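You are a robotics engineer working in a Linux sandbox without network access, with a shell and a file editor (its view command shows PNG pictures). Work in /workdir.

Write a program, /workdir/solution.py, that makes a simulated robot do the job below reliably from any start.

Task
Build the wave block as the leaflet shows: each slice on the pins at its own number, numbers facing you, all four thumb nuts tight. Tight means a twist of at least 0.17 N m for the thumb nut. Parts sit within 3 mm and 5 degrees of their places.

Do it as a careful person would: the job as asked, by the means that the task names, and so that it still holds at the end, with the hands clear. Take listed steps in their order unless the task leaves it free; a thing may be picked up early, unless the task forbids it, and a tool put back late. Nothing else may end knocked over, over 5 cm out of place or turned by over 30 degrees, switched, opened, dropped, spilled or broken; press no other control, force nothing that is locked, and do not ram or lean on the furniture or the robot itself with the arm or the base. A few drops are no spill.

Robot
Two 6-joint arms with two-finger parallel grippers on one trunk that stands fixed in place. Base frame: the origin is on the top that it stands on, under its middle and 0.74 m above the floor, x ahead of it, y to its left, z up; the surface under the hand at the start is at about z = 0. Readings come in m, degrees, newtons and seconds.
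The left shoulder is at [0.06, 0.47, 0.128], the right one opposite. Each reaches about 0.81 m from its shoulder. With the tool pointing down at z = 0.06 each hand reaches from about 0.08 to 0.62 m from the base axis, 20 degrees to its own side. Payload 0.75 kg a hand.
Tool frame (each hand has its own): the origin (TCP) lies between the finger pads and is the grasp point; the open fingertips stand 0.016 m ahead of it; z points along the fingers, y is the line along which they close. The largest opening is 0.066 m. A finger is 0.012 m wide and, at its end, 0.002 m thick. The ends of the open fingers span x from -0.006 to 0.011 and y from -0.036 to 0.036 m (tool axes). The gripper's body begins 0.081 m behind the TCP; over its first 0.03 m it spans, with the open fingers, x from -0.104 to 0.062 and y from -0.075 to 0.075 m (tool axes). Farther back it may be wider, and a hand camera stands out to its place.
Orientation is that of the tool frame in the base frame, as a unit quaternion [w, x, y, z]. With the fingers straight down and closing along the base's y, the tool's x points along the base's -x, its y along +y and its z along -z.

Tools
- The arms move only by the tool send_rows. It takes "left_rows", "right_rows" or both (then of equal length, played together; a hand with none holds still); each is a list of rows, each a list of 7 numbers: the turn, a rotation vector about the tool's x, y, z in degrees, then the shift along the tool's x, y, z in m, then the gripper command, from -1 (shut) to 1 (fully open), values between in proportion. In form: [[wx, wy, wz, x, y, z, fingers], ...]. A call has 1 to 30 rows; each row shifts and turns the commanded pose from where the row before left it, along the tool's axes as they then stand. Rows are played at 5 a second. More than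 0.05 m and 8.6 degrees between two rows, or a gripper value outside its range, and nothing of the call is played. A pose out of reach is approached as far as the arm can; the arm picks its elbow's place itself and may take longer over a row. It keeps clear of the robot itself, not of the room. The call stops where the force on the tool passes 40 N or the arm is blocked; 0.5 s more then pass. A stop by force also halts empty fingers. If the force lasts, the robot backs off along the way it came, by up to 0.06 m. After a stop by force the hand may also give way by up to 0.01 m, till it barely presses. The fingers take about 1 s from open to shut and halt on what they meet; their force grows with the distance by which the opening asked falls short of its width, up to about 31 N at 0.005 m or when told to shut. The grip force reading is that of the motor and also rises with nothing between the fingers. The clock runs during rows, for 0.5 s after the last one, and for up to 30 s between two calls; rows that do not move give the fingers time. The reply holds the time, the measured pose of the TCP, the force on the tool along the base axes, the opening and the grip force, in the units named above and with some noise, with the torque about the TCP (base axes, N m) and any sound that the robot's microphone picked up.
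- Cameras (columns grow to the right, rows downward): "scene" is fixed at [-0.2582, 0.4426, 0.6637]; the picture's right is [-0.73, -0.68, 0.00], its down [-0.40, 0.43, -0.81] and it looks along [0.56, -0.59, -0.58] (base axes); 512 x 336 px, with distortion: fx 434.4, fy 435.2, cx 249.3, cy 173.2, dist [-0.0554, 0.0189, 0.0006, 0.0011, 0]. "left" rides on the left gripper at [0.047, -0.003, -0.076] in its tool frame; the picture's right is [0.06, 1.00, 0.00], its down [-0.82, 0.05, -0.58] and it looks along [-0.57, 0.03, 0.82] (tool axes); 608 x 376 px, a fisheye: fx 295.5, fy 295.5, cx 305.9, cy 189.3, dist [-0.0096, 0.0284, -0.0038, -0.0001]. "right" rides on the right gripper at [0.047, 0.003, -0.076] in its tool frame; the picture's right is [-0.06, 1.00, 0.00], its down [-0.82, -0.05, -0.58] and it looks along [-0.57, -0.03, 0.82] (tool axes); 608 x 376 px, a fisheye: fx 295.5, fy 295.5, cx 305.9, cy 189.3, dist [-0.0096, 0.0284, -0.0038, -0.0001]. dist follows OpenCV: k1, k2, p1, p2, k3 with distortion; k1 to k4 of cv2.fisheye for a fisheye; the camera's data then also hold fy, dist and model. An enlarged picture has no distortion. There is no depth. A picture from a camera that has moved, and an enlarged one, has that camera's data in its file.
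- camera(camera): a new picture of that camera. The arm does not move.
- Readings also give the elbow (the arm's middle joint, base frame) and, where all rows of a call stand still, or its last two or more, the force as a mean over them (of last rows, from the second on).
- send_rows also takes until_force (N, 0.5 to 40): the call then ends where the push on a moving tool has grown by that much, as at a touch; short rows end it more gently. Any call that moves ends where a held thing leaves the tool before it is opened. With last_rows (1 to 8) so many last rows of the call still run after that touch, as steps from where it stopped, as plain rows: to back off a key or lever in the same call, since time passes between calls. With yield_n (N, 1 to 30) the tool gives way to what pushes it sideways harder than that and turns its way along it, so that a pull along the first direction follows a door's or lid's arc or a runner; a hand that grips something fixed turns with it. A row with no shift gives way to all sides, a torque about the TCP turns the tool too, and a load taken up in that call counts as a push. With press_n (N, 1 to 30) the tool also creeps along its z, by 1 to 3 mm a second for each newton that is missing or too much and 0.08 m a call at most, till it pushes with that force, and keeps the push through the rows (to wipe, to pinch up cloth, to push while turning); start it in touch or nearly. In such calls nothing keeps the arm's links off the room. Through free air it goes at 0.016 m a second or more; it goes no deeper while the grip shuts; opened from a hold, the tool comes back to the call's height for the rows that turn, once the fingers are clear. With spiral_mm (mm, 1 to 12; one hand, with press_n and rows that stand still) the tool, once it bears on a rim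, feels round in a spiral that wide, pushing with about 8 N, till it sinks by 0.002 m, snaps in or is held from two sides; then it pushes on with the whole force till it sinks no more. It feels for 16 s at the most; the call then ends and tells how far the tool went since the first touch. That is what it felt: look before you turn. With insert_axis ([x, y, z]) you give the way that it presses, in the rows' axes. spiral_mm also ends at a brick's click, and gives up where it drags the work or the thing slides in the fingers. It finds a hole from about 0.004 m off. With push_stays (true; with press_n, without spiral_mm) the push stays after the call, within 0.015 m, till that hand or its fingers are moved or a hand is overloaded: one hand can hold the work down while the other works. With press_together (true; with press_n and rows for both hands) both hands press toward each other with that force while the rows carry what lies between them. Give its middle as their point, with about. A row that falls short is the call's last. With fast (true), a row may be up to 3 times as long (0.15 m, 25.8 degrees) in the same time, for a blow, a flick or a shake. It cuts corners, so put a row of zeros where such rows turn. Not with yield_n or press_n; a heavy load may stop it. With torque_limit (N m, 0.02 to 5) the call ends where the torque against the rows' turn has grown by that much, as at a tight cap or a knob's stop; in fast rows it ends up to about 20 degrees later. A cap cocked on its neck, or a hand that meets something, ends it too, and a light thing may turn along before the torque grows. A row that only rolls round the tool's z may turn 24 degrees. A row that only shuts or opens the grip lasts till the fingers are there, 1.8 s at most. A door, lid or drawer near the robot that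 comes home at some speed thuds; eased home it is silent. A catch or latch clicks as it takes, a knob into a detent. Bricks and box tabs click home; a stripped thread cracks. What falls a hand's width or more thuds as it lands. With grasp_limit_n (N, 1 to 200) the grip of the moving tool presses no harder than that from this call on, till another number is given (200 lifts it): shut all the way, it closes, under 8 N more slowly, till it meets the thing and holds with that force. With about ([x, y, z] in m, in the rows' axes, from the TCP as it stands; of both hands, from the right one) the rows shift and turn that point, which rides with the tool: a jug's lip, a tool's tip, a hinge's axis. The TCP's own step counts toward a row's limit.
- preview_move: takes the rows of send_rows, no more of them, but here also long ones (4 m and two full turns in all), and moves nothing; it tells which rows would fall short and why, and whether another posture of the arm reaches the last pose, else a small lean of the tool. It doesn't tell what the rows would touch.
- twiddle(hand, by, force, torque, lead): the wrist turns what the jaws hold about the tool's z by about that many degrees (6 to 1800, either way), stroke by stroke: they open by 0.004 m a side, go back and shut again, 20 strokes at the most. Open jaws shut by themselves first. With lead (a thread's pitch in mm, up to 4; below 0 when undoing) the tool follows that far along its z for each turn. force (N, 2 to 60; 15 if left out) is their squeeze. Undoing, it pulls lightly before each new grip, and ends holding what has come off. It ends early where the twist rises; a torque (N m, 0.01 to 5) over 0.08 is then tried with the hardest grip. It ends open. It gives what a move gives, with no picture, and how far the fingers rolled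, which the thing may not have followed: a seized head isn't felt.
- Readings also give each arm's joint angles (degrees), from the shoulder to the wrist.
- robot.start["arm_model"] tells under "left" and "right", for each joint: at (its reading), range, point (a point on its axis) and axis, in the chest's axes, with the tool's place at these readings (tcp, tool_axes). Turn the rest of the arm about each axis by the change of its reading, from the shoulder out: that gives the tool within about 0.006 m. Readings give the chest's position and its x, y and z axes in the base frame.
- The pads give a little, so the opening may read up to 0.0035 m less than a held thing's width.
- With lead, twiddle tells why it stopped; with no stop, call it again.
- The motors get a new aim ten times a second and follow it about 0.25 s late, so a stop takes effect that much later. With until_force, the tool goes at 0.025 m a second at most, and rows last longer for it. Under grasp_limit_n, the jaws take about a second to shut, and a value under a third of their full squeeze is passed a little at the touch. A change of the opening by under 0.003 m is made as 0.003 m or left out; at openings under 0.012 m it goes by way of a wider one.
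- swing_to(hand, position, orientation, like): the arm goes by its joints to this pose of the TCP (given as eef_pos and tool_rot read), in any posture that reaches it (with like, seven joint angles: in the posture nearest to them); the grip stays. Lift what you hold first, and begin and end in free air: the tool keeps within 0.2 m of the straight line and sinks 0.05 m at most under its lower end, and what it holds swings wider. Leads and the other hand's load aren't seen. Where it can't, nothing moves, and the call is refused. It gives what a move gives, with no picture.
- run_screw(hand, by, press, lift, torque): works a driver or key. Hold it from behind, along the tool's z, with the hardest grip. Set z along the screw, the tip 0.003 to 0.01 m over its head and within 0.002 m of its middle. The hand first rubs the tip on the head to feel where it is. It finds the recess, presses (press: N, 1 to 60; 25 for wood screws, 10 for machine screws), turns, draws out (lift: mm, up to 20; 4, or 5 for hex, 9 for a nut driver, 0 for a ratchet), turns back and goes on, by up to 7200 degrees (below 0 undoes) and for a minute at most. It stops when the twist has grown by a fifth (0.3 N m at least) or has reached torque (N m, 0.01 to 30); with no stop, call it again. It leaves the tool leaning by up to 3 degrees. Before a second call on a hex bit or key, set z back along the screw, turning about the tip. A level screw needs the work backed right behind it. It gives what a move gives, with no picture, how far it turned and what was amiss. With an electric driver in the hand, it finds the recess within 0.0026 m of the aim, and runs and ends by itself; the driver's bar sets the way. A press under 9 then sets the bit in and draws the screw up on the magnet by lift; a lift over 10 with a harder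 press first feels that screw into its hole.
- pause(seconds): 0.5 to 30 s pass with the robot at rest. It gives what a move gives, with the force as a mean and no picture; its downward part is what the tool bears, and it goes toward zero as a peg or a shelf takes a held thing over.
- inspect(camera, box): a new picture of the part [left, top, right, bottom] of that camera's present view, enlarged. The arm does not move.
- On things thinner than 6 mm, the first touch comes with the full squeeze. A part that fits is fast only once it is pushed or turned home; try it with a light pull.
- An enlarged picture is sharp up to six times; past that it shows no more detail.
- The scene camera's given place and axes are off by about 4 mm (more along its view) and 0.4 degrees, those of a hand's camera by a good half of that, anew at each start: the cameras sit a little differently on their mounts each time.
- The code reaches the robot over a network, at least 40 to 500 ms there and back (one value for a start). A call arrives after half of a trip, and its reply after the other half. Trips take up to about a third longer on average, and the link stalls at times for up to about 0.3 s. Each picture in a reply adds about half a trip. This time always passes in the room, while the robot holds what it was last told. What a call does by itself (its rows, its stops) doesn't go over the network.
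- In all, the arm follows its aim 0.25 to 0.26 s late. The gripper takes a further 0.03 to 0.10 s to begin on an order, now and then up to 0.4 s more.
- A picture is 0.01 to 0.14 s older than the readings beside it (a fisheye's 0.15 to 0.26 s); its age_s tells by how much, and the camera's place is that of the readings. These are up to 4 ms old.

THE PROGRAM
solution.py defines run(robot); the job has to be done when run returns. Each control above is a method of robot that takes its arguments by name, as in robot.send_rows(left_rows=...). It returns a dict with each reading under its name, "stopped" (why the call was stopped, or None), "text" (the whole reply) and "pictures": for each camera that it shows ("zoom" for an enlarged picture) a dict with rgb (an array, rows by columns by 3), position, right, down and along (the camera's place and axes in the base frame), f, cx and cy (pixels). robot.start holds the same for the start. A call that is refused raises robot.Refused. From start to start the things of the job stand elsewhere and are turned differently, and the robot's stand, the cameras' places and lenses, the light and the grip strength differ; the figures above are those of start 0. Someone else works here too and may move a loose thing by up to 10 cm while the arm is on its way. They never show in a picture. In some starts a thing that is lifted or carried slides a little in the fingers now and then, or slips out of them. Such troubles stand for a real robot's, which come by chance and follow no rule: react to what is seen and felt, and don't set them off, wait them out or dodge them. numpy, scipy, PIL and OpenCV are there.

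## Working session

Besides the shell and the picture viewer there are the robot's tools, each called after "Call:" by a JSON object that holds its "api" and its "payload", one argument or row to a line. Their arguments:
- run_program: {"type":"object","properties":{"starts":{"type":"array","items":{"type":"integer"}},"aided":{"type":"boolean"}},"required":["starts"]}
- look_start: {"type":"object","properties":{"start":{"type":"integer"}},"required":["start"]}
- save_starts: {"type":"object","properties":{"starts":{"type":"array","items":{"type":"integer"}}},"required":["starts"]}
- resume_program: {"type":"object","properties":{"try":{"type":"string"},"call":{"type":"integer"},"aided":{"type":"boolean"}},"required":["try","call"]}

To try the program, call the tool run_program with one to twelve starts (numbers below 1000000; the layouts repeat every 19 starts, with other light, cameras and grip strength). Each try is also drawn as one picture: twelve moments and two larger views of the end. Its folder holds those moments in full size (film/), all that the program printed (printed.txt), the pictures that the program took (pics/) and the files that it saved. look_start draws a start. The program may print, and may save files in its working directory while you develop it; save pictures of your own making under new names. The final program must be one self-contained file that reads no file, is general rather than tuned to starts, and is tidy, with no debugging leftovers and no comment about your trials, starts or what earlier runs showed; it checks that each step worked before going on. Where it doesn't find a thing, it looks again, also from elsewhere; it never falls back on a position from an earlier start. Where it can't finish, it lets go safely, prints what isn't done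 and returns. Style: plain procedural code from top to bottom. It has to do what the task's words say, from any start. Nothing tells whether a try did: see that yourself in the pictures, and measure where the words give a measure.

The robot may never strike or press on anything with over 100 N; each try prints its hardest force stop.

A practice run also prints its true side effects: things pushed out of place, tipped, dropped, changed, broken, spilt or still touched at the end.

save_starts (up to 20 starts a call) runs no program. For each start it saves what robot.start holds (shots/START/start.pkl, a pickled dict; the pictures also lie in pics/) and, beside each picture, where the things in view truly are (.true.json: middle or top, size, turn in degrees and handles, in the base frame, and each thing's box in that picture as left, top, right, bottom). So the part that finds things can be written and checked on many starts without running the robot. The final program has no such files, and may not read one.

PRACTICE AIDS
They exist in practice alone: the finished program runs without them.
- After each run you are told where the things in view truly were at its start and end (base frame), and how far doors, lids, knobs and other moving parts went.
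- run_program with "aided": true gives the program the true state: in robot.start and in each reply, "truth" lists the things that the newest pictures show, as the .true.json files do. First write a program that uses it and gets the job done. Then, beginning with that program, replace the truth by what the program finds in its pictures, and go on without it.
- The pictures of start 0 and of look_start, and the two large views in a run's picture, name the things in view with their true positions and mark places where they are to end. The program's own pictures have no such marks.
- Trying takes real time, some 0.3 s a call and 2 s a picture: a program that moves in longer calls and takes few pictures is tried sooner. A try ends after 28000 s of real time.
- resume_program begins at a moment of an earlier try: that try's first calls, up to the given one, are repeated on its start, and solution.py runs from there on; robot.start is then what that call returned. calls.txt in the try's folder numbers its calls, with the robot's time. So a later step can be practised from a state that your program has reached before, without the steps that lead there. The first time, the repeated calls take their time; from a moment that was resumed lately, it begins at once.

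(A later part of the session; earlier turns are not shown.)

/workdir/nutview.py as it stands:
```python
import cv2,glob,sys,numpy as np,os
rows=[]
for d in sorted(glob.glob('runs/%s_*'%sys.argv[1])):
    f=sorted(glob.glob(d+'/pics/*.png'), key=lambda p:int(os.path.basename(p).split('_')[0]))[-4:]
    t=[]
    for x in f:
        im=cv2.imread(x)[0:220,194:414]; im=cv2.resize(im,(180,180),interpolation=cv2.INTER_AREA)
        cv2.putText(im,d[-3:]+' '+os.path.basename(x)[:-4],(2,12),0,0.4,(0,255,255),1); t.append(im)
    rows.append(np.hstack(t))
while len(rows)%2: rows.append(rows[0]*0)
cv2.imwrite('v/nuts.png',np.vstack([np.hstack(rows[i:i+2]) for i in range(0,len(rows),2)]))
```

Call:
{"api": "run_program", "payload": {
  "starts": [277,278,279,280,281,282,283,284,285,286,287,288]
}}

```text
start 277: the program ran to its end; ended at 1845 s after 1055 calls; force stops 0; side effects: none; picture: runs/061_start277/film.png
truly, at the start (base frame, m): contour slice middle [0.295, -0.504, 0.036], turned -111.0 degrees; contour slice middle [0.364, 0.167, 0.039], turned -102.0 degrees; contour slice middle [0.525, -0.531, 0.039], turned -73.0 degrees; contour slice middle [0.455, 0.079, 0.038], turned -102.0 degrees; contour slice middle [0.439, -0.413, 0.035], turned 106.0 degrees; contour slice middle [0.262, 0.021, 0.031], turned -96.0 degrees; contour slice middle [0.503, 0.173, 0.028], turned -147.0 degrees; contour slice middle [0.43, -0.467, 0.029], turned -92.0 degrees; contour slice middle [0.329, 0.082, 0.033], turned -101.0 degrees; contour slice middle [0.415, -0.558, 0.038], turned -86.0 degrees; contour slice middle [0.459, 0.023, 0.043], turned -84.0 degrees; contour slice middle [0.335, -0.416, 0.046], turned -90.0 degrees; spacer block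 middle [0.463, -0.101, 0.008], turned -3.0 degrees; clamp bar middle [0.347, -0.227, 0.008], turned -95.0 degrees; spacer block middle [0.464, -0.278, 0.008], turned 0.0 degrees; clamp bar middle [0.408, -0.181, 0.008], turned 97.0 degrees
truly, at the end (base frame, m): contour slice middle [0.275, -0.09, 0.05], turned -90.0 degrees; contour slice middle [0.275, -0.109, 0.053], turned -90.0 degrees; contour slice middle [0.275, -0.128, 0.053], turned -90.0 degrees; contour slice middle [0.275, -0.147, 0.052], turned -90.0 degrees; contour slice middle [0.275, -0.166, 0.049], turned -90.0 degrees; contour slice middle [0.275, -0.185, 0.045], turned -90.0 degrees; contour slice middle [0.275, -0.204, 0.042], turned -90.0 degrees; contour slice middle [0.275, -0.223, 0.043], turned -90.0 degrees; contour slice middle [0.275, -0.242, 0.047], turned -90.0 degrees; contour slice middle [0.275, -0.261, 0.052], turned -90.0 degrees; contour slice middle [0.275, -0.281, 0.057], turned -90.0 degrees; contour slice middle [0.275, -0.299, 0.06], turned -90.0 degrees; spacer block middle [0.276, -0.044, 0.021], turned 90.0 degrees; clamp bar middle [0.244, -0.195, 0.036], turned -90.0 degrees; spacer block middle [0.274, -0.345, 0.021], turned -90.0 degrees; clamp bar middle [0.305, -0.194, 0.036], turned 90.0 degrees
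The wave block is built and its four nuts are tight.

start 278: the program ran to its end; ended at 1578 s after 939 calls; force stops 0; side effects: none; picture: runs/061_start278/film.png
truly, at the start (base frame, m): contour slice middle [0.335, -0.439, 0.036], turned -87.0 degrees; contour slice middle [0.318, 0.224, 0.039], turned -53.0 degrees; contour slice middle [0.452, -0.505, 0.039], turned -81.0 degrees; contour slice middle [0.499, 0.138, 0.038], turned -105.0 degrees; contour slice middle [0.438, -0.423, 0.035], turned -100.0 degrees; contour slice middle [0.251, 0.089, 0.031], turned -106.0 degrees; contour slice middle [0.421, 0.247, 0.028], turned -102.0 degrees; contour slice middle [0.519, -0.424, 0.029], turned 171.0 degrees; contour slice middle [0.214, 0.184, 0.033], turned -100.0 degrees; contour slice middle [0.335, -0.496, 0.038], turned -63.0 degrees; contour slice middle [0.47, 0.041, 0.043], turned -102.0 degrees; contour slice middle [0.333, -0.375, 0.046], turned -93.0 degrees; spacer block middle [0.474, -0.072, 0.008], turned -147.0 degrees; clamp bar middle [0.355, -0.184, 0.008], turned -93.0 degrees; spacer block middle [0.48, -0.259, 0.008], turned -21.0 degrees; clamp bar middle [0.402, -0.123, 0.008], turned -92.0 degrees
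truly, at the end (base frame, m): contour slice middle [0.275, -0.04, 0.05], turned -90.0 degrees; contour slice middle [0.275, -0.059, 0.053], turned -90.0 degrees; contour slice middle [0.275, -0.078, 0.053], turned -90.0 degrees; contour slice middle [0.275, -0.097, 0.052], turned -90.0 degrees; contour slice middle [0.275, -0.116, 0.049], turned -90.0 degrees; contour slice middle [0.275, -0.135, 0.045], turned -90.0 degrees; contour slice middle [0.275, -0.154, 0.042], turned -90.0 degrees; contour slice middle [0.275, -0.173, 0.043], turned -90.0 degrees; contour slice middle [0.275, -0.192, 0.047], turned -90.0 degrees; contour slice middle [0.275, -0.211, 0.052], turned -90.0 degrees; contour slice middle [0.275, -0.23, 0.057], turned -90.0 degrees; contour slice middle [0.275, -0.249, 0.06], turned -90.0 degrees; spacer block middle [0.275, 0.005, 0.021], turned -89.0 degrees; clamp bar middle [0.244, -0.146, 0.036], turned -90.0 degrees; spacer block middle [0.276, -0.295, 0.021], turned 90.0 degrees; clamp bar middle [0.306, -0.146, 0.036], turned -90.0 degrees
The wave block is built and its four nuts are tight.

start 279: the program ran to its end; ended at 1723 s after 949 calls; force stops 0; side effects: none; picture: runs/061_start279/film.png
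truly, at the start (base frame, m): contour slice middle [0.323, -0.431, 0.036], turned -89.0 degrees; contour slice middle [0.206, 0.229, 0.039], turned -83.0 degrees; contour slice middle [0.448, -0.508, 0.039], turned -105.0 degrees; contour slice middle [0.435, 0.128, 0.038], turned -91.0 degrees; contour slice middle [0.426, -0.378, 0.035], turned -71.0 degrees; contour slice middle [0.305, 0.098, 0.031], turned -103.0 degrees; contour slice middle [0.387, 0.219, 0.028], turned 107.0 degrees; contour slice middle [0.49, -0.444, 0.029], turned -90.0 degrees; contour slice middle [0.313, 0.157, 0.033], turned -62.0 degrees; contour slice middle [0.311, -0.489, 0.038], turned -121.0 degrees; contour slice middle [0.421, 0.031, 0.043], turned -87.0 degrees; contour slice middle [0.312, -0.391, 0.046], turned -90.0 degrees; spacer block middle [0.422, -0.088, 0.008], turned -5.0 degrees; clamp bar middle [0.373, -0.158, 0.008], turned -92.0 degrees; spacer block middle [0.454, -0.277, 0.008], turned -21.0 degrees; clamp bar middle [0.507, 0.08, 0.008], turned 90.0 degrees
truly, at the end (base frame, m): contour slice middle [0.275, -0.04, 0.05], turned -90.0 degrees; contour slice middle [0.275, -0.059, 0.053], turned -90.0 degrees; contour slice middle [0.275, -0.078, 0.053], turned -90.0 degrees; contour slice middle [0.275, -0.098, 0.052], turned -90.0 degrees; contour slice middle [0.275, -0.116, 0.049], turned -90.0 degrees; contour slice middle [0.275, -0.135, 0.045], turned -90.0 degrees; contour slice middle [0.275, -0.154, 0.042], turned -90.0 degrees; contour slice middle [0.275, -0.174, 0.043], turned -90.0 degrees; contour slice middle [0.275, -0.192, 0.047], turned -90.0 degrees; contour slice middle [0.275, -0.212, 0.052], turned -90.0 degrees; contour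 slice middle [0.275, -0.23, 0.057], turned -90.0 degrees; contour slice middle [0.275, -0.249, 0.06], turned -90.0 degrees; spacer block middle [0.275, 0.006, 0.021], turned -90.0 degrees; clamp bar middle [0.245, -0.146, 0.036], turned -90.0 degrees; spacer block middle [0.276, -0.294, 0.021], turned 90.0 degrees; clamp bar middle [0.306, -0.144, 0.036], turned 90.0 degrees
The wave block is built and its four nuts are tight.

start 280: the program ran to its end; ended at 1856 s after 1049 calls; force stops 0; side effects: none; picture: runs/061_start280/film.png
truly, at the start (base frame, m): contour slice middle [0.382, -0.418, 0.036], turned 90.0 degrees; contour slice middle [0.322, 0.241, 0.039], turned -112.0 degrees; contour slice middle [0.481, -0.508, 0.039], turned -92.0 degrees; contour slice middle [0.466, 0.133, 0.038], turned -115.0 degrees; contour slice middle [0.435, -0.38, 0.035], turned -93.0 degrees; contour slice middle [0.254, 0.053, 0.031], turned -88.0 degrees; contour slice middle [0.487, 0.203, 0.028], turned 61.0 degrees; contour slice middle [0.588, -0.448, 0.029], turned 168.0 degrees; contour slice middle [0.363, 0.168, 0.033], turned -67.0 degrees; contour slice middle [0.385, -0.49, 0.038], turned -88.0 degrees; contour slice middle [0.459, 0.05, 0.043], turned -101.0 degrees; contour slice middle [0.429, -0.341, 0.046], turned -94.0 degrees; spacer block middle [0.468, -0.068, 0.008], turned -21.0 degrees; clamp bar middle [0.35, -0.15, 0.008], turned -87.0 degrees; spacer block middle [0.47, -0.178, 0.008], turned -39.0 degrees; clamp bar middle [0.409, -0.146, 0.008], turned -88.0 degrees
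truly, at the end (base frame, m): contour slice middle [0.275, -0.041, 0.05], turned -90.0 degrees; contour slice middle [0.275, -0.06, 0.053], turned -90.0 degrees; contour slice middle [0.275, -0.078, 0.053], turned -90.0 degrees; contour slice middle [0.275, -0.097, 0.052], turned -90.0 degrees; contour slice middle [0.275, -0.117, 0.049], turned -90.0 degrees; contour slice middle [0.275, -0.135, 0.045], turned -90.0 degrees; contour slice middle [0.275, -0.154, 0.042], turned -90.0 degrees; contour slice middle [0.275, -0.173, 0.043], turned -90.0 degrees; contour slice middle [0.275, -0.192, 0.047], turned -90.0 degrees; contour slice middle [0.275, -0.211, 0.052], turned -90.0 degrees; contour slice middle [0.275, -0.23, 0.057], turned -90.0 degrees; contour slice middle [0.275, -0.249, 0.06], turned -90.0 degrees; spacer block middle [0.276, 0.005, 0.021], turned -90.0 degrees; clamp bar middle [0.245, -0.145, 0.036], turned -90.0 degrees; spacer block middle [0.275, -0.296, 0.021], turned -90.0 degrees; clamp bar middle [0.305, -0.145, 0.036], turned -90.0 degrees
The wave block is built and its four nuts are tight.

start 281: the program ran to its end; ended at 1629 s after 918 calls; force stops 0; side effects: none; picture: runs/061_start281/film.png
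truly, at the start (base frame, m): contour slice middle [0.256, -0.415, 0.036], turned -86.0 degrees; contour slice middle [0.289, 0.228, 0.039], turned -60.0 degrees; contour slice middle [0.462, -0.5, 0.039], turned -92.0 degrees; contour slice middle [0.466, 0.12, 0.038], turned -78.0 degrees; contour slice middle [0.373, -0.427, 0.035], turned 103.0 degrees; contour slice middle [0.159, -0.006, 0.031], turned -128.0 degrees; contour slice middle [0.571, 0.176, 0.028], turned 129.0 degrees; contour slice middle [0.488, -0.43, 0.029], turned -20.0 degrees; contour slice middle [0.196, 0.072, 0.033], turned -91.0 degrees; contour slice middle [0.239, -0.495, 0.038], turned -116.0 degrees; contour slice middle [0.472, 0.057, 0.043], turned -78.0 degrees; contour slice middle [0.278, -0.359, 0.046], turned -118.0 degrees; spacer block middle [0.481, -0.096, 0.008], turned -162.0 degrees; clamp bar middle [0.367, -0.119, 0.008], turned -88.0 degrees; spacer block middle [0.48, -0.266, 0.008], turned 10.0 degrees; clamp bar middle [0.42, -0.143, 0.008], turned -85.0 degrees
truly, at the end (base frame, m): contour slice middle [0.275, -0.04, 0.05], turned -90.0 degrees; contour slice middle [0.275, -0.059, 0.053], turned -90.0 degrees; contour slice middle [0.275, -0.078, 0.053], turned -90.0 degrees; contour slice middle [0.275, -0.098, 0.052], turned -90.0 degrees; contour slice middle [0.275, -0.116, 0.049], turned -90.0 degrees; contour slice middle [0.275, -0.136, 0.045], turned -90.0 degrees; contour slice middle [0.275, -0.154, 0.042], turned -90.0 degrees; contour slice middle [0.275, -0.173, 0.043], turned -90.0 degrees; contour slice middle [0.275, -0.192, 0.047], turned -90.0 degrees; contour slice middle [0.275, -0.211, 0.052], turned -90.0 degrees; contour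 slice middle [0.275, -0.23, 0.057], turned -90.0 degrees; contour slice middle [0.275, -0.249, 0.06], turned -90.0 degrees; spacer block middle [0.275, 0.005, 0.021], turned -90.0 degrees; clamp bar middle [0.244, -0.145, 0.036], turned -90.0 degrees; spacer block middle [0.275, -0.295, 0.021], turned -90.0 degrees; clamp bar middle [0.306, -0.145, 0.036], turned -90.0 degrees
The wave block is built and its four nuts are tight.

start 282: the program ran to its end; ended at 2127 s after 1010 calls; force stops 0; side effects: none; picture: runs/061_start282/film.png
truly, at the start (base frame, m): contour slice middle [0.309, -0.461, 0.036], turned -93.0 degrees; contour slice middle [0.224, 0.204, 0.039], turned -85.0 degrees; contour slice middle [0.42, -0.472, 0.039], turned -96.0 degrees; contour slice middle [0.433, 0.154, 0.038], turned -97.0 degrees; contour slice middle [0.403, -0.364, 0.035], turned -93.0 degrees; contour slice middle [0.313, 0.104, 0.031], turned -120.0 degrees; contour slice middle [0.553, 0.209, 0.028], turned 161.0 degrees; contour slice middle [0.514, -0.383, 0.029], turned -153.0 degrees; contour slice middle [0.332, 0.175, 0.033], turned -108.0 degrees; contour slice middle [0.303, -0.515, 0.038], turned -96.0 degrees; contour slice middle [0.437, 0.074, 0.043], turned -90.0 degrees; contour slice middle [0.28, -0.379, 0.046], turned -91.0 degrees; spacer block middle [0.472, -0.08, 0.008], turned -176.0 degrees; clamp bar middle [0.348, -0.173, 0.008], turned -95.0 degrees; spacer block middle [0.473, -0.26, 0.008], turned 19.0 degrees; clamp bar middle [0.414, -0.157, 0.008], turned -87.0 degrees
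truly, at the end (base frame, m): contour slice middle [0.275, -0.04, 0.05], turned -90.0 degrees; contour slice middle [0.275, -0.059, 0.053], turned -90.0 degrees; contour slice middle [0.275, -0.078, 0.053], turned -90.0 degrees; contour slice middle [0.275, -0.098, 0.052], turned -90.0 degrees; contour slice middle [0.275, -0.116, 0.049], turned -90.0 degrees; contour slice middle [0.275, -0.135, 0.045], turned -90.0 degrees; contour slice middle [0.275, -0.154, 0.042], turned -90.0 degrees; contour slice middle [0.275, -0.173, 0.043], turned -90.0 degrees; contour slice middle [0.275, -0.192, 0.047], turned -90.0 degrees; contour slice middle [0.275, -0.211, 0.052], turned -90.0 degrees; contour slice middle [0.275, -0.23, 0.057], turned -90.0 degrees; contour slice middle [0.275, -0.249, 0.06], turned -90.0 degrees; spacer block middle [0.275, 0.005, 0.021], turned 91.0 degrees; clamp bar middle [0.245, -0.145, 0.036], turned -90.0 degrees; spacer block middle [0.274, -0.295, 0.021], turned -90.0 degrees; clamp bar middle [0.306, -0.145, 0.036], turned -90.0 degrees
The wave block is built and its four nuts are tight.

start 283: the program ran to its end; ended at 1915 s after 929 calls; force stops 0; side effects: none; picture: runs/061_start283/film.png
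truly, at the start (base frame, m): contour slice middle [0.325, -0.448, 0.036], turned -100.0 degrees; contour slice middle [0.339, 0.2, 0.039], turned -78.0 degrees; contour slice middle [0.44, -0.385, 0.039], turned -89.0 degrees; contour slice middle [0.471, 0.123, 0.038], turned -81.0 degrees; contour slice middle [0.462, -0.348, 0.035], turned -94.0 degrees; contour slice middle [0.3, 0.065, 0.031], turned 114.0 degrees; contour slice middle [0.547, 0.228, 0.028], turned 132.0 degrees; contour slice middle [0.459, -0.468, 0.029], turned -87.0 degrees; contour slice middle [0.346, 0.126, 0.033], turned -104.0 degrees; contour slice middle [0.355, -0.516, 0.038], turned -80.0 degrees; contour slice middle [0.422, 0.065, 0.043], turned -107.0 degrees; contour slice middle [0.302, -0.381, 0.046], turned -105.0 degrees; spacer block middle [0.475, -0.056, 0.008], turned 22.0 degrees; clamp bar middle [0.359, -0.182, 0.008], turned -93.0 degrees; spacer block middle [0.491, -0.26, 0.008], turned 10.0 degrees; clamp bar middle [0.42, -0.148, 0.008], turned -92.0 degrees
truly, at the end (base frame, m): contour slice middle [0.275, -0.041, 0.05], turned -90.0 degrees; contour slice middle [0.275, -0.059, 0.053], turned -90.0 degrees; contour slice middle [0.275, -0.078, 0.053], turned -90.0 degrees; contour slice middle [0.275, -0.097, 0.052], turned -90.0 degrees; contour slice middle [0.275, -0.116, 0.049], turned -90.0 degrees; contour slice middle [0.275, -0.135, 0.045], turned -90.0 degrees; contour slice middle [0.275, -0.154, 0.042], turned -90.0 degrees; contour slice middle [0.275, -0.173, 0.043], turned -90.0 degrees; contour slice middle [0.275, -0.192, 0.047], turned -91.0 degrees; contour slice middle [0.275, -0.211, 0.052], turned -90.0 degrees; contour slice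 middle [0.275, -0.23, 0.057], turned -90.0 degrees; contour slice middle [0.275, -0.249, 0.06], turned -90.0 degrees; spacer block middle [0.275, 0.005, 0.021], turned 90.0 degrees; clamp bar middle [0.244, -0.144, 0.036], turned -90.0 degrees; spacer block middle [0.275, -0.295, 0.021], turned -90.0 degrees; clamp bar middle [0.306, -0.145, 0.036], turned -90.0 degrees
The wave block is built and its four nuts are tight.

start 284: the program ran to its end; ended at 1668 s after 964 calls; force stops 0; side effects: none; picture: runs/061_start284/film.png
truly, at the start (base frame, m): contour slice middle [0.292, -0.428, 0.036], turned -83.0 degrees; contour slice middle [0.31, 0.234, 0.039], turned -94.0 degrees; contour slice middle [0.479, -0.509, 0.039], turned -107.0 degrees; contour slice middle [0.504, 0.133, 0.038], turned -114.0 degrees; contour slice middle [0.456, -0.362, 0.035], turned 107.0 degrees; contour slice middle [0.35, 0.126, 0.031], turned -75.0 degrees; contour slice middle [0.367, 0.181, 0.028], turned -77.0 degrees; contour slice middle [0.362, -0.477, 0.029], turned -91.0 degrees; contour slice middle [0.191, 0.156, 0.033], turned -90.0 degrees; contour slice middle [0.267, -0.505, 0.038], turned -109.0 degrees; contour slice middle [0.441, 0.078, 0.043], turned -95.0 degrees; contour slice middle [0.349, -0.372, 0.046], turned -92.0 degrees; spacer block middle [0.471, -0.025, 0.008], turned 142.0 degrees; clamp bar middle [0.338, -0.108, 0.008], turned -88.0 degrees; spacer block middle [0.46, -0.251, 0.008], turned 153.0 degrees; clamp bar middle [0.395, -0.153, 0.008], turned -86.0 degrees
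truly, at the end (base frame, m): contour slice middle [0.275, -0.04, 0.05], turned -90.0 degrees; contour slice middle [0.275, -0.059, 0.053], turned -90.0 degrees; contour slice middle [0.275, -0.078, 0.053], turned -90.0 degrees; contour slice middle [0.275, -0.097, 0.052], turned -90.0 degrees; contour slice middle [0.275, -0.116, 0.049], turned -90.0 degrees; contour slice middle [0.275, -0.136, 0.045], turned -90.0 degrees; contour slice middle [0.275, -0.154, 0.042], turned -90.0 degrees; contour slice middle [0.275, -0.173, 0.043], turned -90.0 degrees; contour slice middle [0.275, -0.192, 0.047], turned -90.0 degrees; contour slice middle [0.275, -0.211, 0.052], turned -90.0 degrees; contour slice middle [0.275, -0.231, 0.057], turned -90.0 degrees; contour slice middle [0.275, -0.249, 0.06], turned -90.0 degrees; spacer block middle [0.275, 0.005, 0.021], turned 91.0 degrees; clamp bar middle [0.306, -0.146, 0.036], turned -90.0 degrees; spacer block middle [0.275, -0.295, 0.021], turned -90.0 degrees; clamp bar middle [0.244, -0.144, 0.036], turned -90.0 degrees
The wave block is built and its four nuts are tight.

start 285: the program ran to its end; ended at 1951 s after 1128 calls; force stops 0; side effects: none; picture: runs/061_start285/film.png
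truly, at the start (base frame, m): contour slice middle [0.249, -0.432, 0.036], turned -83.0 degrees; contour slice middle [0.174, 0.072, 0.039], turned -68.0 degrees; contour slice middle [0.448, -0.496, 0.039], turned -101.0 degrees; contour slice middle [0.372, 0.139, 0.038], turned -89.0 degrees; contour slice middle [0.355, -0.42, 0.035], turned -177.0 degrees; contour slice middle [0.287, 0.071, 0.031], turned 53.0 degrees; contour slice middle [0.451, 0.197, 0.028], turned 111.0 degrees; contour slice middle [0.476, -0.426, 0.029], turned -53.0 degrees; contour slice middle [0.277, 0.174, 0.033], turned -96.0 degrees; contour slice middle [0.275, -0.478, 0.038], turned -93.0 degrees; contour slice middle [0.417, 0.103, 0.043], turned -89.0 degrees; contour slice middle [0.272, -0.385, 0.046], turned -93.0 degrees; spacer block middle [0.403, -0.056, 0.008], turned -176.0 degrees; clamp bar middle [0.315, -0.178, 0.008], turned -84.0 degrees; spacer block middle [0.409, -0.319, 0.008], turned -6.0 degrees; clamp bar middle [0.366, -0.149, 0.008], turned -89.0 degrees
truly, at the end (base frame, m): contour slice middle [0.225, -0.04, 0.05], turned -90.0 degrees; contour slice middle [0.225, -0.059, 0.053], turned -90.0 degrees; contour slice middle [0.225, -0.078, 0.053], turned -90.0 degrees; contour slice middle [0.225, -0.097, 0.052], turned -90.0 degrees; contour slice middle [0.225, -0.116, 0.049], turned -90.0 degrees; contour slice middle [0.225, -0.135, 0.045], turned -90.0 degrees; contour slice middle [0.225, -0.154, 0.042], turned -90.0 degrees; contour slice middle [0.225, -0.173, 0.043], turned -90.0 degrees; contour slice middle [0.225, -0.192, 0.047], turned -90.0 degrees; contour slice middle [0.225, -0.211, 0.052], turned -90.0 degrees; contour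 slice middle [0.225, -0.23, 0.057], turned -90.0 degrees; contour slice middle [0.225, -0.249, 0.06], turned -90.0 degrees; spacer block middle [0.226, 0.004, 0.021], turned -90.0 degrees; clamp bar middle [0.194, -0.146, 0.036], turned -90.0 degrees; spacer block middle [0.224, -0.295, 0.021], turned 90.0 degrees; clamp bar middle [0.255, -0.145, 0.036], turned -90.0 degrees
The wave block is built and its four nuts are tight.

start 286: the program ran to its end; ended at 1962 s after 1026 calls; force stops 0; side effects: none; picture: runs/061_start286/film.png
truly, at the start (base frame, m): contour slice middle [0.442, -0.373, 0.036], turned -99.0 degrees; contour slice middle [0.291, 0.213, 0.039], turned -116.0 degrees; contour slice middle [0.56, -0.416, 0.039], turned -88.0 degrees; contour slice middle [0.444, 0.19, 0.038], turned -91.0 degrees; contour slice middle [0.341, -0.34, 0.035], turned 96.0 degrees; contour slice middle [0.3, 0.113, 0.031], turned -83.0 degrees; contour slice middle [0.622, 0.116, 0.028], turned 30.0 degrees; contour slice middle [0.305, -0.436, 0.029], turned -97.0 degrees; contour slice middle [0.413, 0.15, 0.033], turned -90.0 degrees; contour slice middle [0.259, -0.512, 0.038], turned -95.0 degrees; contour slice middle [0.44, 0.094, 0.043], turned -90.0 degrees; contour slice middle [0.227, -0.371, 0.046], turned -97.0 degrees; spacer block middle [0.47, 0.019, 0.008], turned -28.0 degrees; clamp bar middle [0.399, -0.136, 0.008], turned -90.0 degrees; spacer block middle [0.476, -0.217, 0.008], turned 8.0 degrees; clamp bar middle [0.347, -0.102, 0.008], turned -87.0 degrees
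truly, at the end (base frame, m): contour slice middle [0.275, -0.041, 0.05], turned -90.0 degrees; contour slice middle [0.275, -0.06, 0.053], turned -90.0 degrees; contour slice middle [0.275, -0.078, 0.053], turned -90.0 degrees; contour slice middle [0.275, -0.098, 0.052], turned -90.0 degrees; contour slice middle [0.275, -0.116, 0.049], turned -90.0 degrees; contour slice middle [0.275, -0.135, 0.045], turned -90.0 degrees; contour slice middle [0.275, -0.154, 0.042], turned -90.0 degrees; contour slice middle [0.275, -0.173, 0.043], turned -90.0 degrees; contour slice middle [0.275, -0.192, 0.047], turned -90.0 degrees; contour slice middle [0.275, -0.212, 0.052], turned -90.0 degrees; contour slice middle [0.275, -0.23, 0.057], turned -90.0 degrees; contour slice middle [0.275, -0.249, 0.06], turned -90.0 degrees; spacer block middle [0.275, 0.005, 0.021], turned -90.0 degrees; clamp bar middle [0.306, -0.145, 0.036], turned -90.0 degrees; spacer block middle [0.275, -0.295, 0.021], turned -90.0 degrees; clamp bar middle [0.244, -0.146, 0.036], turned -90.0 degrees
The wave block is built and its four nuts are tight.

start 287: the program ran to its end; ended at 1784 s after 1025 calls; force stops 0; side effects: none; picture: runs/061_start287/film.png
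truly, at the start (base frame, m): contour slice middle [0.327, -0.443, 0.036], turned -124.0 degrees; contour slice middle [0.262, 0.236, 0.039], turned -89.0 degrees; contour slice middle [0.466, -0.471, 0.039], turned -95.0 degrees; contour slice middle [0.507, 0.15, 0.038], turned -104.0 degrees; contour slice middle [0.446, -0.351, 0.035], turned -87.0 degrees; contour slice middle [0.227, 0.096, 0.031], turned -108.0 degrees; contour slice middle [0.381, 0.259, 0.028], turned -88.0 degrees; contour slice middle [0.428, -0.428, 0.029], turned -99.0 degrees; contour slice middle [0.254, 0.165, 0.033], turned -120.0 degrees; contour slice middle [0.25, -0.368, 0.038], turned -85.0 degrees; contour slice middle [0.464, 0.104, 0.043], turned -84.0 degrees; contour slice middle [0.35, -0.348, 0.046], turned -104.0 degrees; spacer block middle [0.471, 0.001, 0.008], turned 3.0 degrees; clamp bar middle [0.368, -0.13, 0.008], turned -89.0 degrees; spacer block middle [0.474, -0.258, 0.008], turned 0.0 degrees; clamp bar middle [0.415, -0.133, 0.008], turned -85.0 degrees
truly, at the end (base frame, m): contour slice middle [0.275, -0.04, 0.05], turned -90.0 degrees; contour slice middle [0.275, -0.059, 0.053], turned -90.0 degrees; contour slice middle [0.275, -0.079, 0.053], turned -90.0 degrees; contour slice middle [0.275, -0.097, 0.052], turned -90.0 degrees; contour slice middle [0.275, -0.116, 0.049], turned -90.0 degrees; contour slice middle [0.275, -0.135, 0.045], turned -90.0 degrees; contour slice middle [0.275, -0.154, 0.042], turned -90.0 degrees; contour slice middle [0.275, -0.173, 0.043], turned -90.0 degrees; contour slice middle [0.275, -0.193, 0.047], turned -90.0 degrees; contour slice middle [0.275, -0.211, 0.052], turned -90.0 degrees; contour slice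 middle [0.275, -0.231, 0.057], turned -90.0 degrees; contour slice middle [0.275, -0.249, 0.06], turned -90.0 degrees; spacer block middle [0.274, 0.005, 0.021], turned 90.0 degrees; clamp bar middle [0.244, -0.144, 0.036], turned -90.0 degrees; spacer block middle [0.275, -0.295, 0.021], turned 90.0 degrees; clamp bar middle [0.306, -0.145, 0.036], turned -90.0 degrees
The wave block is built and its four nuts are tight.

start 288: the program ran to its end; ended at 2012 s after 1101 calls; force stops 0; side effects: none; picture: runs/061_start288/film.png
truly, at the start (base frame, m): contour slice middle [0.234, -0.349, 0.036], turned -108.0 degrees; contour slice middle [0.26, 0.197, 0.039], turned -100.0 degrees; contour slice middle [0.43, -0.48, 0.039], turned -110.0 degrees; contour slice middle [0.42, 0.153, 0.038], turned -93.0 degrees; contour slice middle [0.333, -0.448, 0.035], turned -77.0 degrees; contour slice middle [0.334, 0.061, 0.031], turned -84.0 degrees; contour slice middle [0.538, 0.162, 0.028], turned -121.0 degrees; contour slice middle [0.427, -0.409, 0.029], turned -119.0 degrees; contour slice middle [0.214, 0.092, 0.033], turned -69.0 degrees; contour slice middle [0.234, -0.512, 0.038], turned -87.0 degrees; contour slice middle [0.466, 0.082, 0.043], turned -54.0 degrees; contour slice middle [0.226, -0.424, 0.046], turned -116.0 degrees; spacer block middle [0.473, -0.061, 0.008], turned -14.0 degrees; clamp bar middle [0.353, -0.132, 0.008], turned -93.0 degrees; spacer block middle [0.466, -0.211, 0.008], turned 164.0 degrees; clamp bar middle [0.407, -0.134, 0.008], turned -86.0 degrees
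truly, at the end (base frame, m): contour slice middle [0.275, -0.04, 0.05], turned -90.0 degrees; contour slice middle [0.275, -0.059, 0.053], turned -90.0 degrees; contour slice middle [0.275, -0.078, 0.053], turned -90.0 degrees; contour slice middle [0.275, -0.097, 0.052], turned -90.0 degrees; contour slice middle [0.275, -0.116, 0.049], turned -90.0 degrees; contour slice middle [0.275, -0.135, 0.045], turned -90.0 degrees; contour slice middle [0.275, -0.155, 0.042], turned -90.0 degrees; contour slice middle [0.275, -0.174, 0.043], turned -90.0 degrees; contour slice middle [0.275, -0.193, 0.047], turned -90.0 degrees; contour slice middle [0.275, -0.211, 0.052], turned -90.0 degrees; contour slice middle [0.275, -0.23, 0.057], turned -90.0 degrees; contour slice middle [0.275, -0.249, 0.06], turned -90.0 degrees; spacer block middle [0.275, 0.006, 0.021], turned -90.0 degrees; clamp bar middle [0.244, -0.144, 0.036], turned -90.0 degrees; spacer block middle [0.274, -0.295, 0.021], turned -90.0 degrees; clamp bar middle [0.306, -0.145, 0.036], turned -90.0 degrees
The wave block is built and its four nuts are tight.
```

```bash
cd /workdir && cmp solution.py final_061.py && echo same && python3 -c "import ast;ast.parse(open('solution.py').read());print('parses')" && grep -nE "open\(|pickle|truth|\.json|imwrite|np\.load|np\.save" solution.py | head; python3 nutview.py 061; ls runs | grep '^061'; for d in runs/061_*; do echo $d; tail -n 2 $d/printed.txt; done
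```

```text
same
parses
061_start277
061_start278
061_start279
061_start280
061_start281
061_start282
061_start283
061_start284
061_start285
061_start286
061_start287
061_start288
runs/061_start277
The wave block is built and its four nuts are tight.
runs/061_start278
The wave block is built and its four nuts are tight.
runs/061_start279
The wave block is built and its four nuts are tight.
runs/061_start280
The wave block is built and its four nuts are tight.
runs/061_start281
The wave block is built and its four nuts are tight.
runs/061_start282
The wave block is built and its four nuts are tight.
runs/061_start283
The wave block is built and its four nuts are tight.
runs/061_start284
The wave block is built and its four nuts are tight.
runs/061_start285
The wave block is built and its four nuts are tight.
runs/061_start286
The wave block is built and its four nuts are tight.
runs/061_start287
The wave block is built and its four nuts are tight.
runs/061_start288
The wave block is built and its four nuts are tight.
```

View /workdir/v/nuts.png

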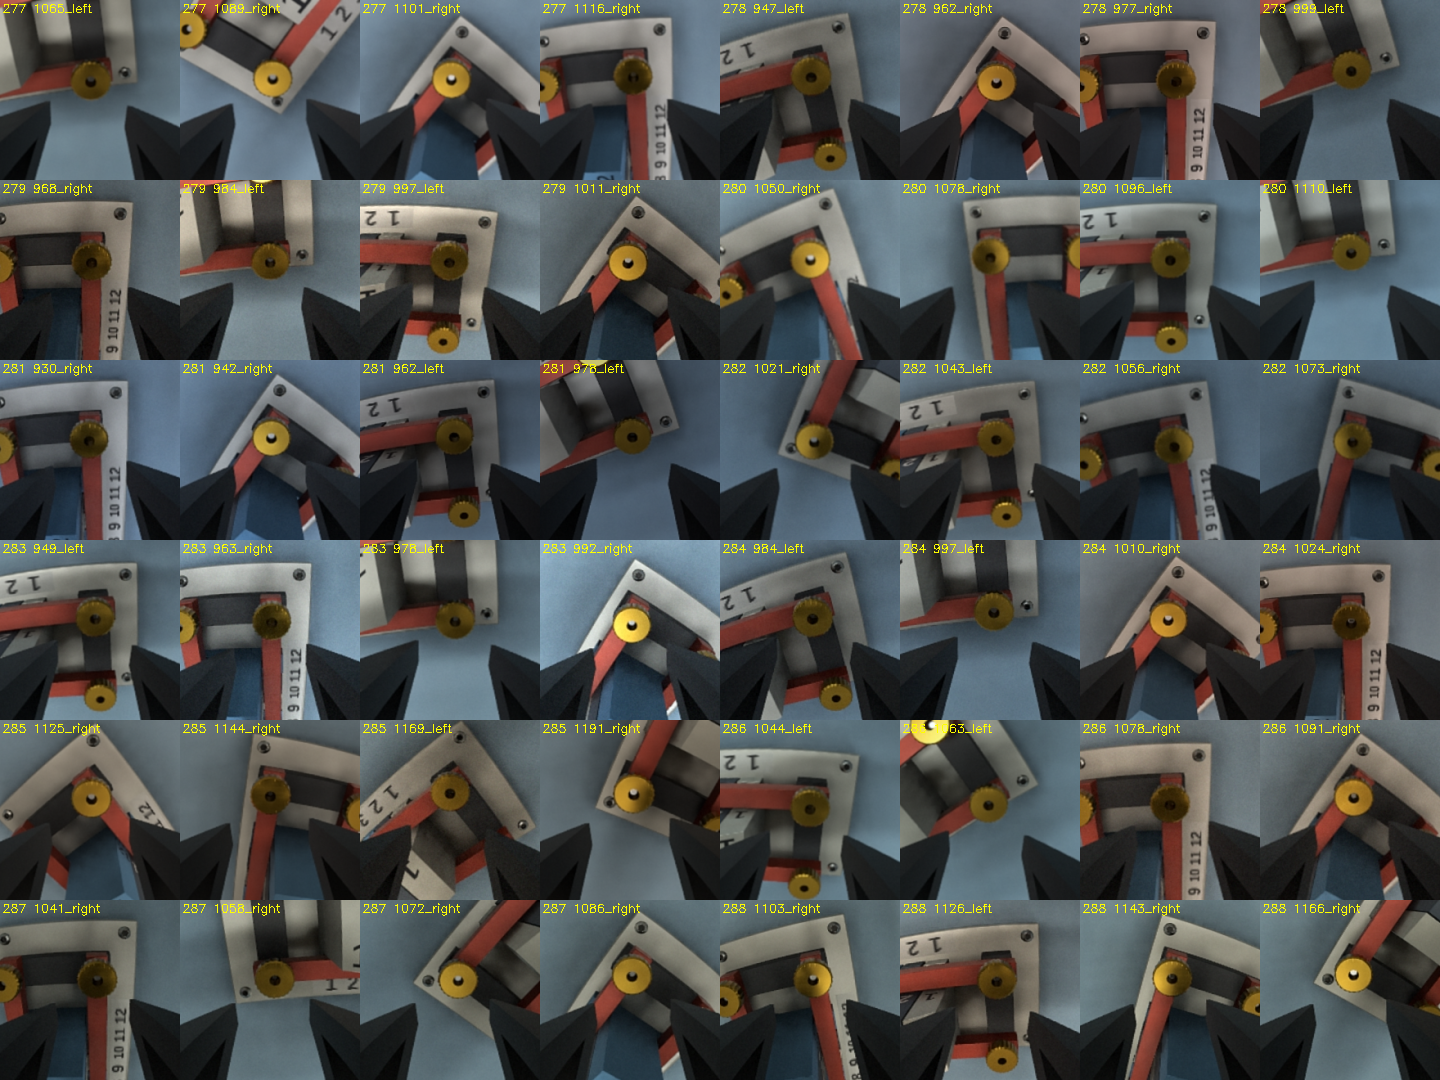

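```bash
cd /workdir && ls runs/061_start288 | head -20; wc -l runs/061_*/printed.txt | tail -14; head -c 1500 runs/061_start288/calls.txt; echo; for d in runs/061_*; do echo "== $d $(wc -l < $d/calls.txt) calls"; grep -iE "thud|left the|leaves|slip|slid|crack|overload|blocked|drop" $d/calls.txt | cut -c1-220 | head -6; done
```

```text
calls.txt
film
film.png
pics
printed.txt
solution.py
  1 runs/061_start277/printed.txt
  1 runs/061_start278/printed.txt
  1 runs/061_start279/printed.txt
  1 runs/061_start280/printed.txt
  1 runs/061_start281/printed.txt
  1 runs/061_start282/printed.txt
  1 runs/061_start283/printed.txt
  1 runs/061_start284/printed.txt
  1 runs/061_start285/printed.txt
  1 runs/061_start286/printed.txt
  1 runs/061_start287/printed.txt
  1 runs/061_start288/printed.txt
 12 total
1 2.4 s send_rows
2 5.4 s send_rows
3 5.6 s camera
4 8.7 s send_rows
5 9.0 s camera
6 13.4 s send_rows
7 13.6 s camera
8 15.8 s send_rows
9 16.0 s camera
10 18.4 s send_rows
11 18.6 s camera
12 21.0 s send_rows
13 21.3 s camera
14 25.0 s send_rows
15 25.2 s camera
16 27.8 s send_rows
17 28.0 s camera
18 31.1 s send_rows
19 31.4 s camera
20 33.5 s send_rows
21 33.7 s camera
22 35.8 s send_rows
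23 36.0 s camera
24 38.0 s send_rows
25 38.3 s camera
26 42.7 s send_rows
27 43.0 s camera
28 45.1 s send_rows
29 45.3 s camera
30 47.4 s send_rows
31 47.6 s camera
32 51.9 s send_rows
33 57.0 s send_rows
34 57.2 s camera
35 60.9 s send_rows
36 61.1 s camera
37 66.0 s send_rows
38 66.3 s camera
39 68.6 s send_rows
40 68.8 s camera
41 71.4 s send_rows
42 71.7 s camera
43 74.5 s send_rows
44 74.7 s camera
45 77.2 s send_rows
46 77.4 s camera
47 81.7 s send_rows
48 81.9 s camera
49 84.1 s send_rows
50 84.4 s camera
51 86.7 s send_rows
52 86.9 s camera
53 89.6 s send_rows
54 89.8 s camera
55 94.1 s send_rows
56 94.3 s camera
57 106.5 s send_rows
58 110.5 s send_rows
59 110.7 s camera
60 112.2 s send_rows
61 114.1 s send_rows
62 114.3 s camera
63 115.7 s send_rows
64 117.5 s send_rows
65 121.7 s send_rows
66 122.8 s send_rows
67 125.0 s send_rows
68 125.3 s camera
69 126.8 s send_rows
70 128.0 s send_rows
71 129.3 s send_rows
72 130.7 s send_rows
73 130.9 s camera
74 132.3 s send_rows
75 134.2 s send_rows
76 134.4 s camera
77 140.1 s send_rows
78 144.3 s send_rows
79 144.5 s camera
80 146.3 s
== runs/061_start277 1055 calls
== runs/061_start278 939 calls
== runs/061_start279 949 calls
== runs/061_start280 1049 calls
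== runs/061_start281 918 calls
== runs/061_start282 1010 calls
== runs/061_start283 929 calls
== runs/061_start284 964 calls
== runs/061_start285 1128 calls
== runs/061_start286 1026 calls
== runs/061_start287 1025 calls
== runs/061_start288 1101 calls
```

```bash
cd /workdir && ls runs/061_start288/*.png runs/061_start288/film | head -30; grep -nE "print\(" solution.py
```

```text
runs/061_start288/film.png

runs/061_start288/film:
00_0s.png
01_52s.png
02_112s.png
03_194s.png
04_317s.png
05_482s.png
06_743s.png
07_922s.png
08_1136s.png
09_1397s.png
10_1718s.png
11_2012s.png
2707:        print("The plate with the pins is not to be seen.")
2742:        print("The robot refused a call:", refusal)
2745:    print("Not done: " + "; ".join(undone) + "." if undone else "The wave block is built and its four nuts are tight.")
```

View /workdir/runs/061_start288/film.png

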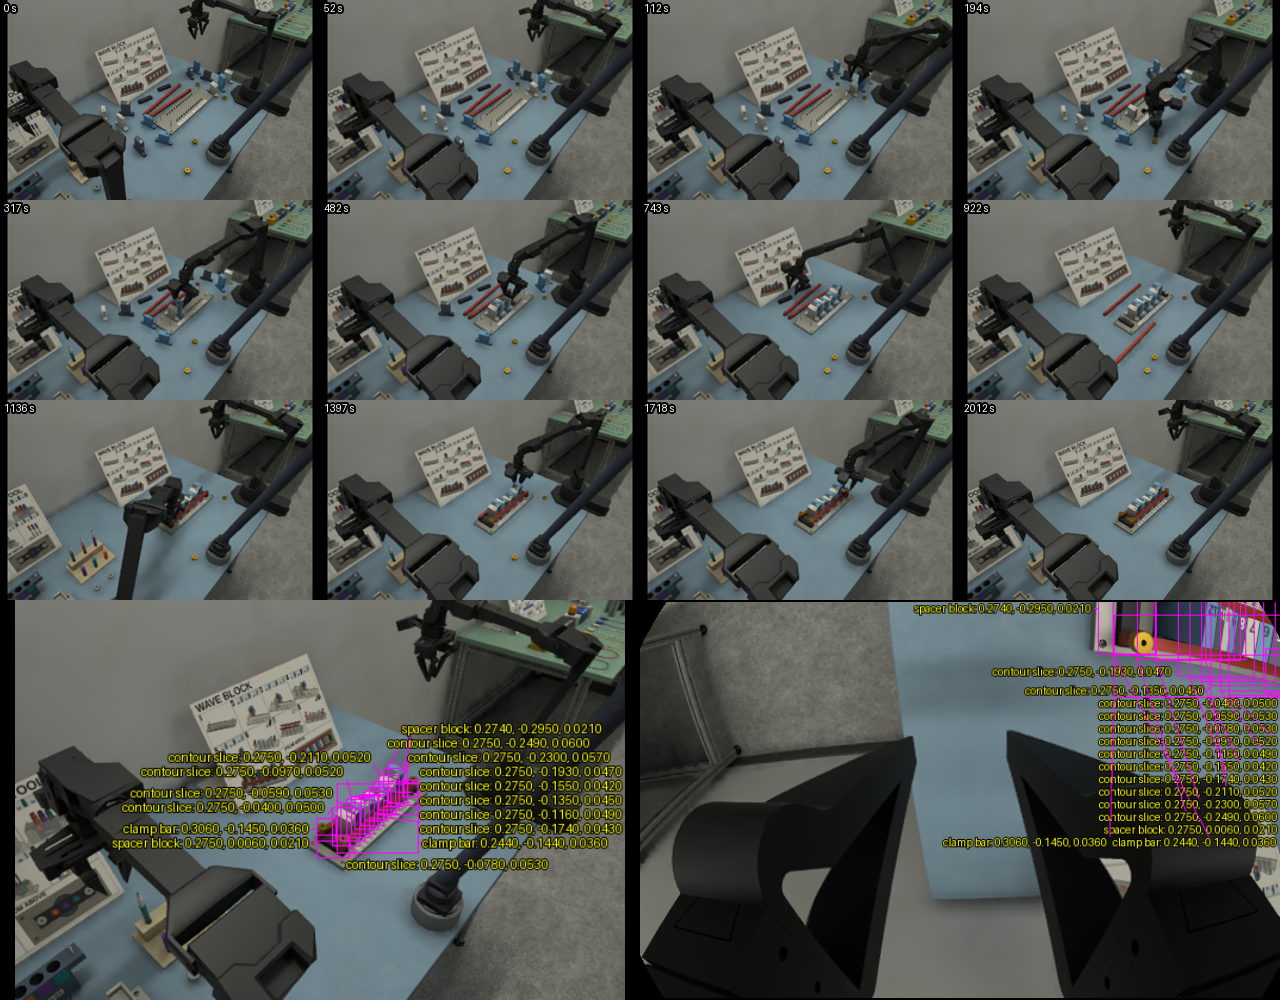

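```bash
cd /workdir && for d in runs/061_*; do cmp -s $d/solution.py solution.py && echo -n "same "; done; echo
```

```text
same same same same same same same same same same same same 
```

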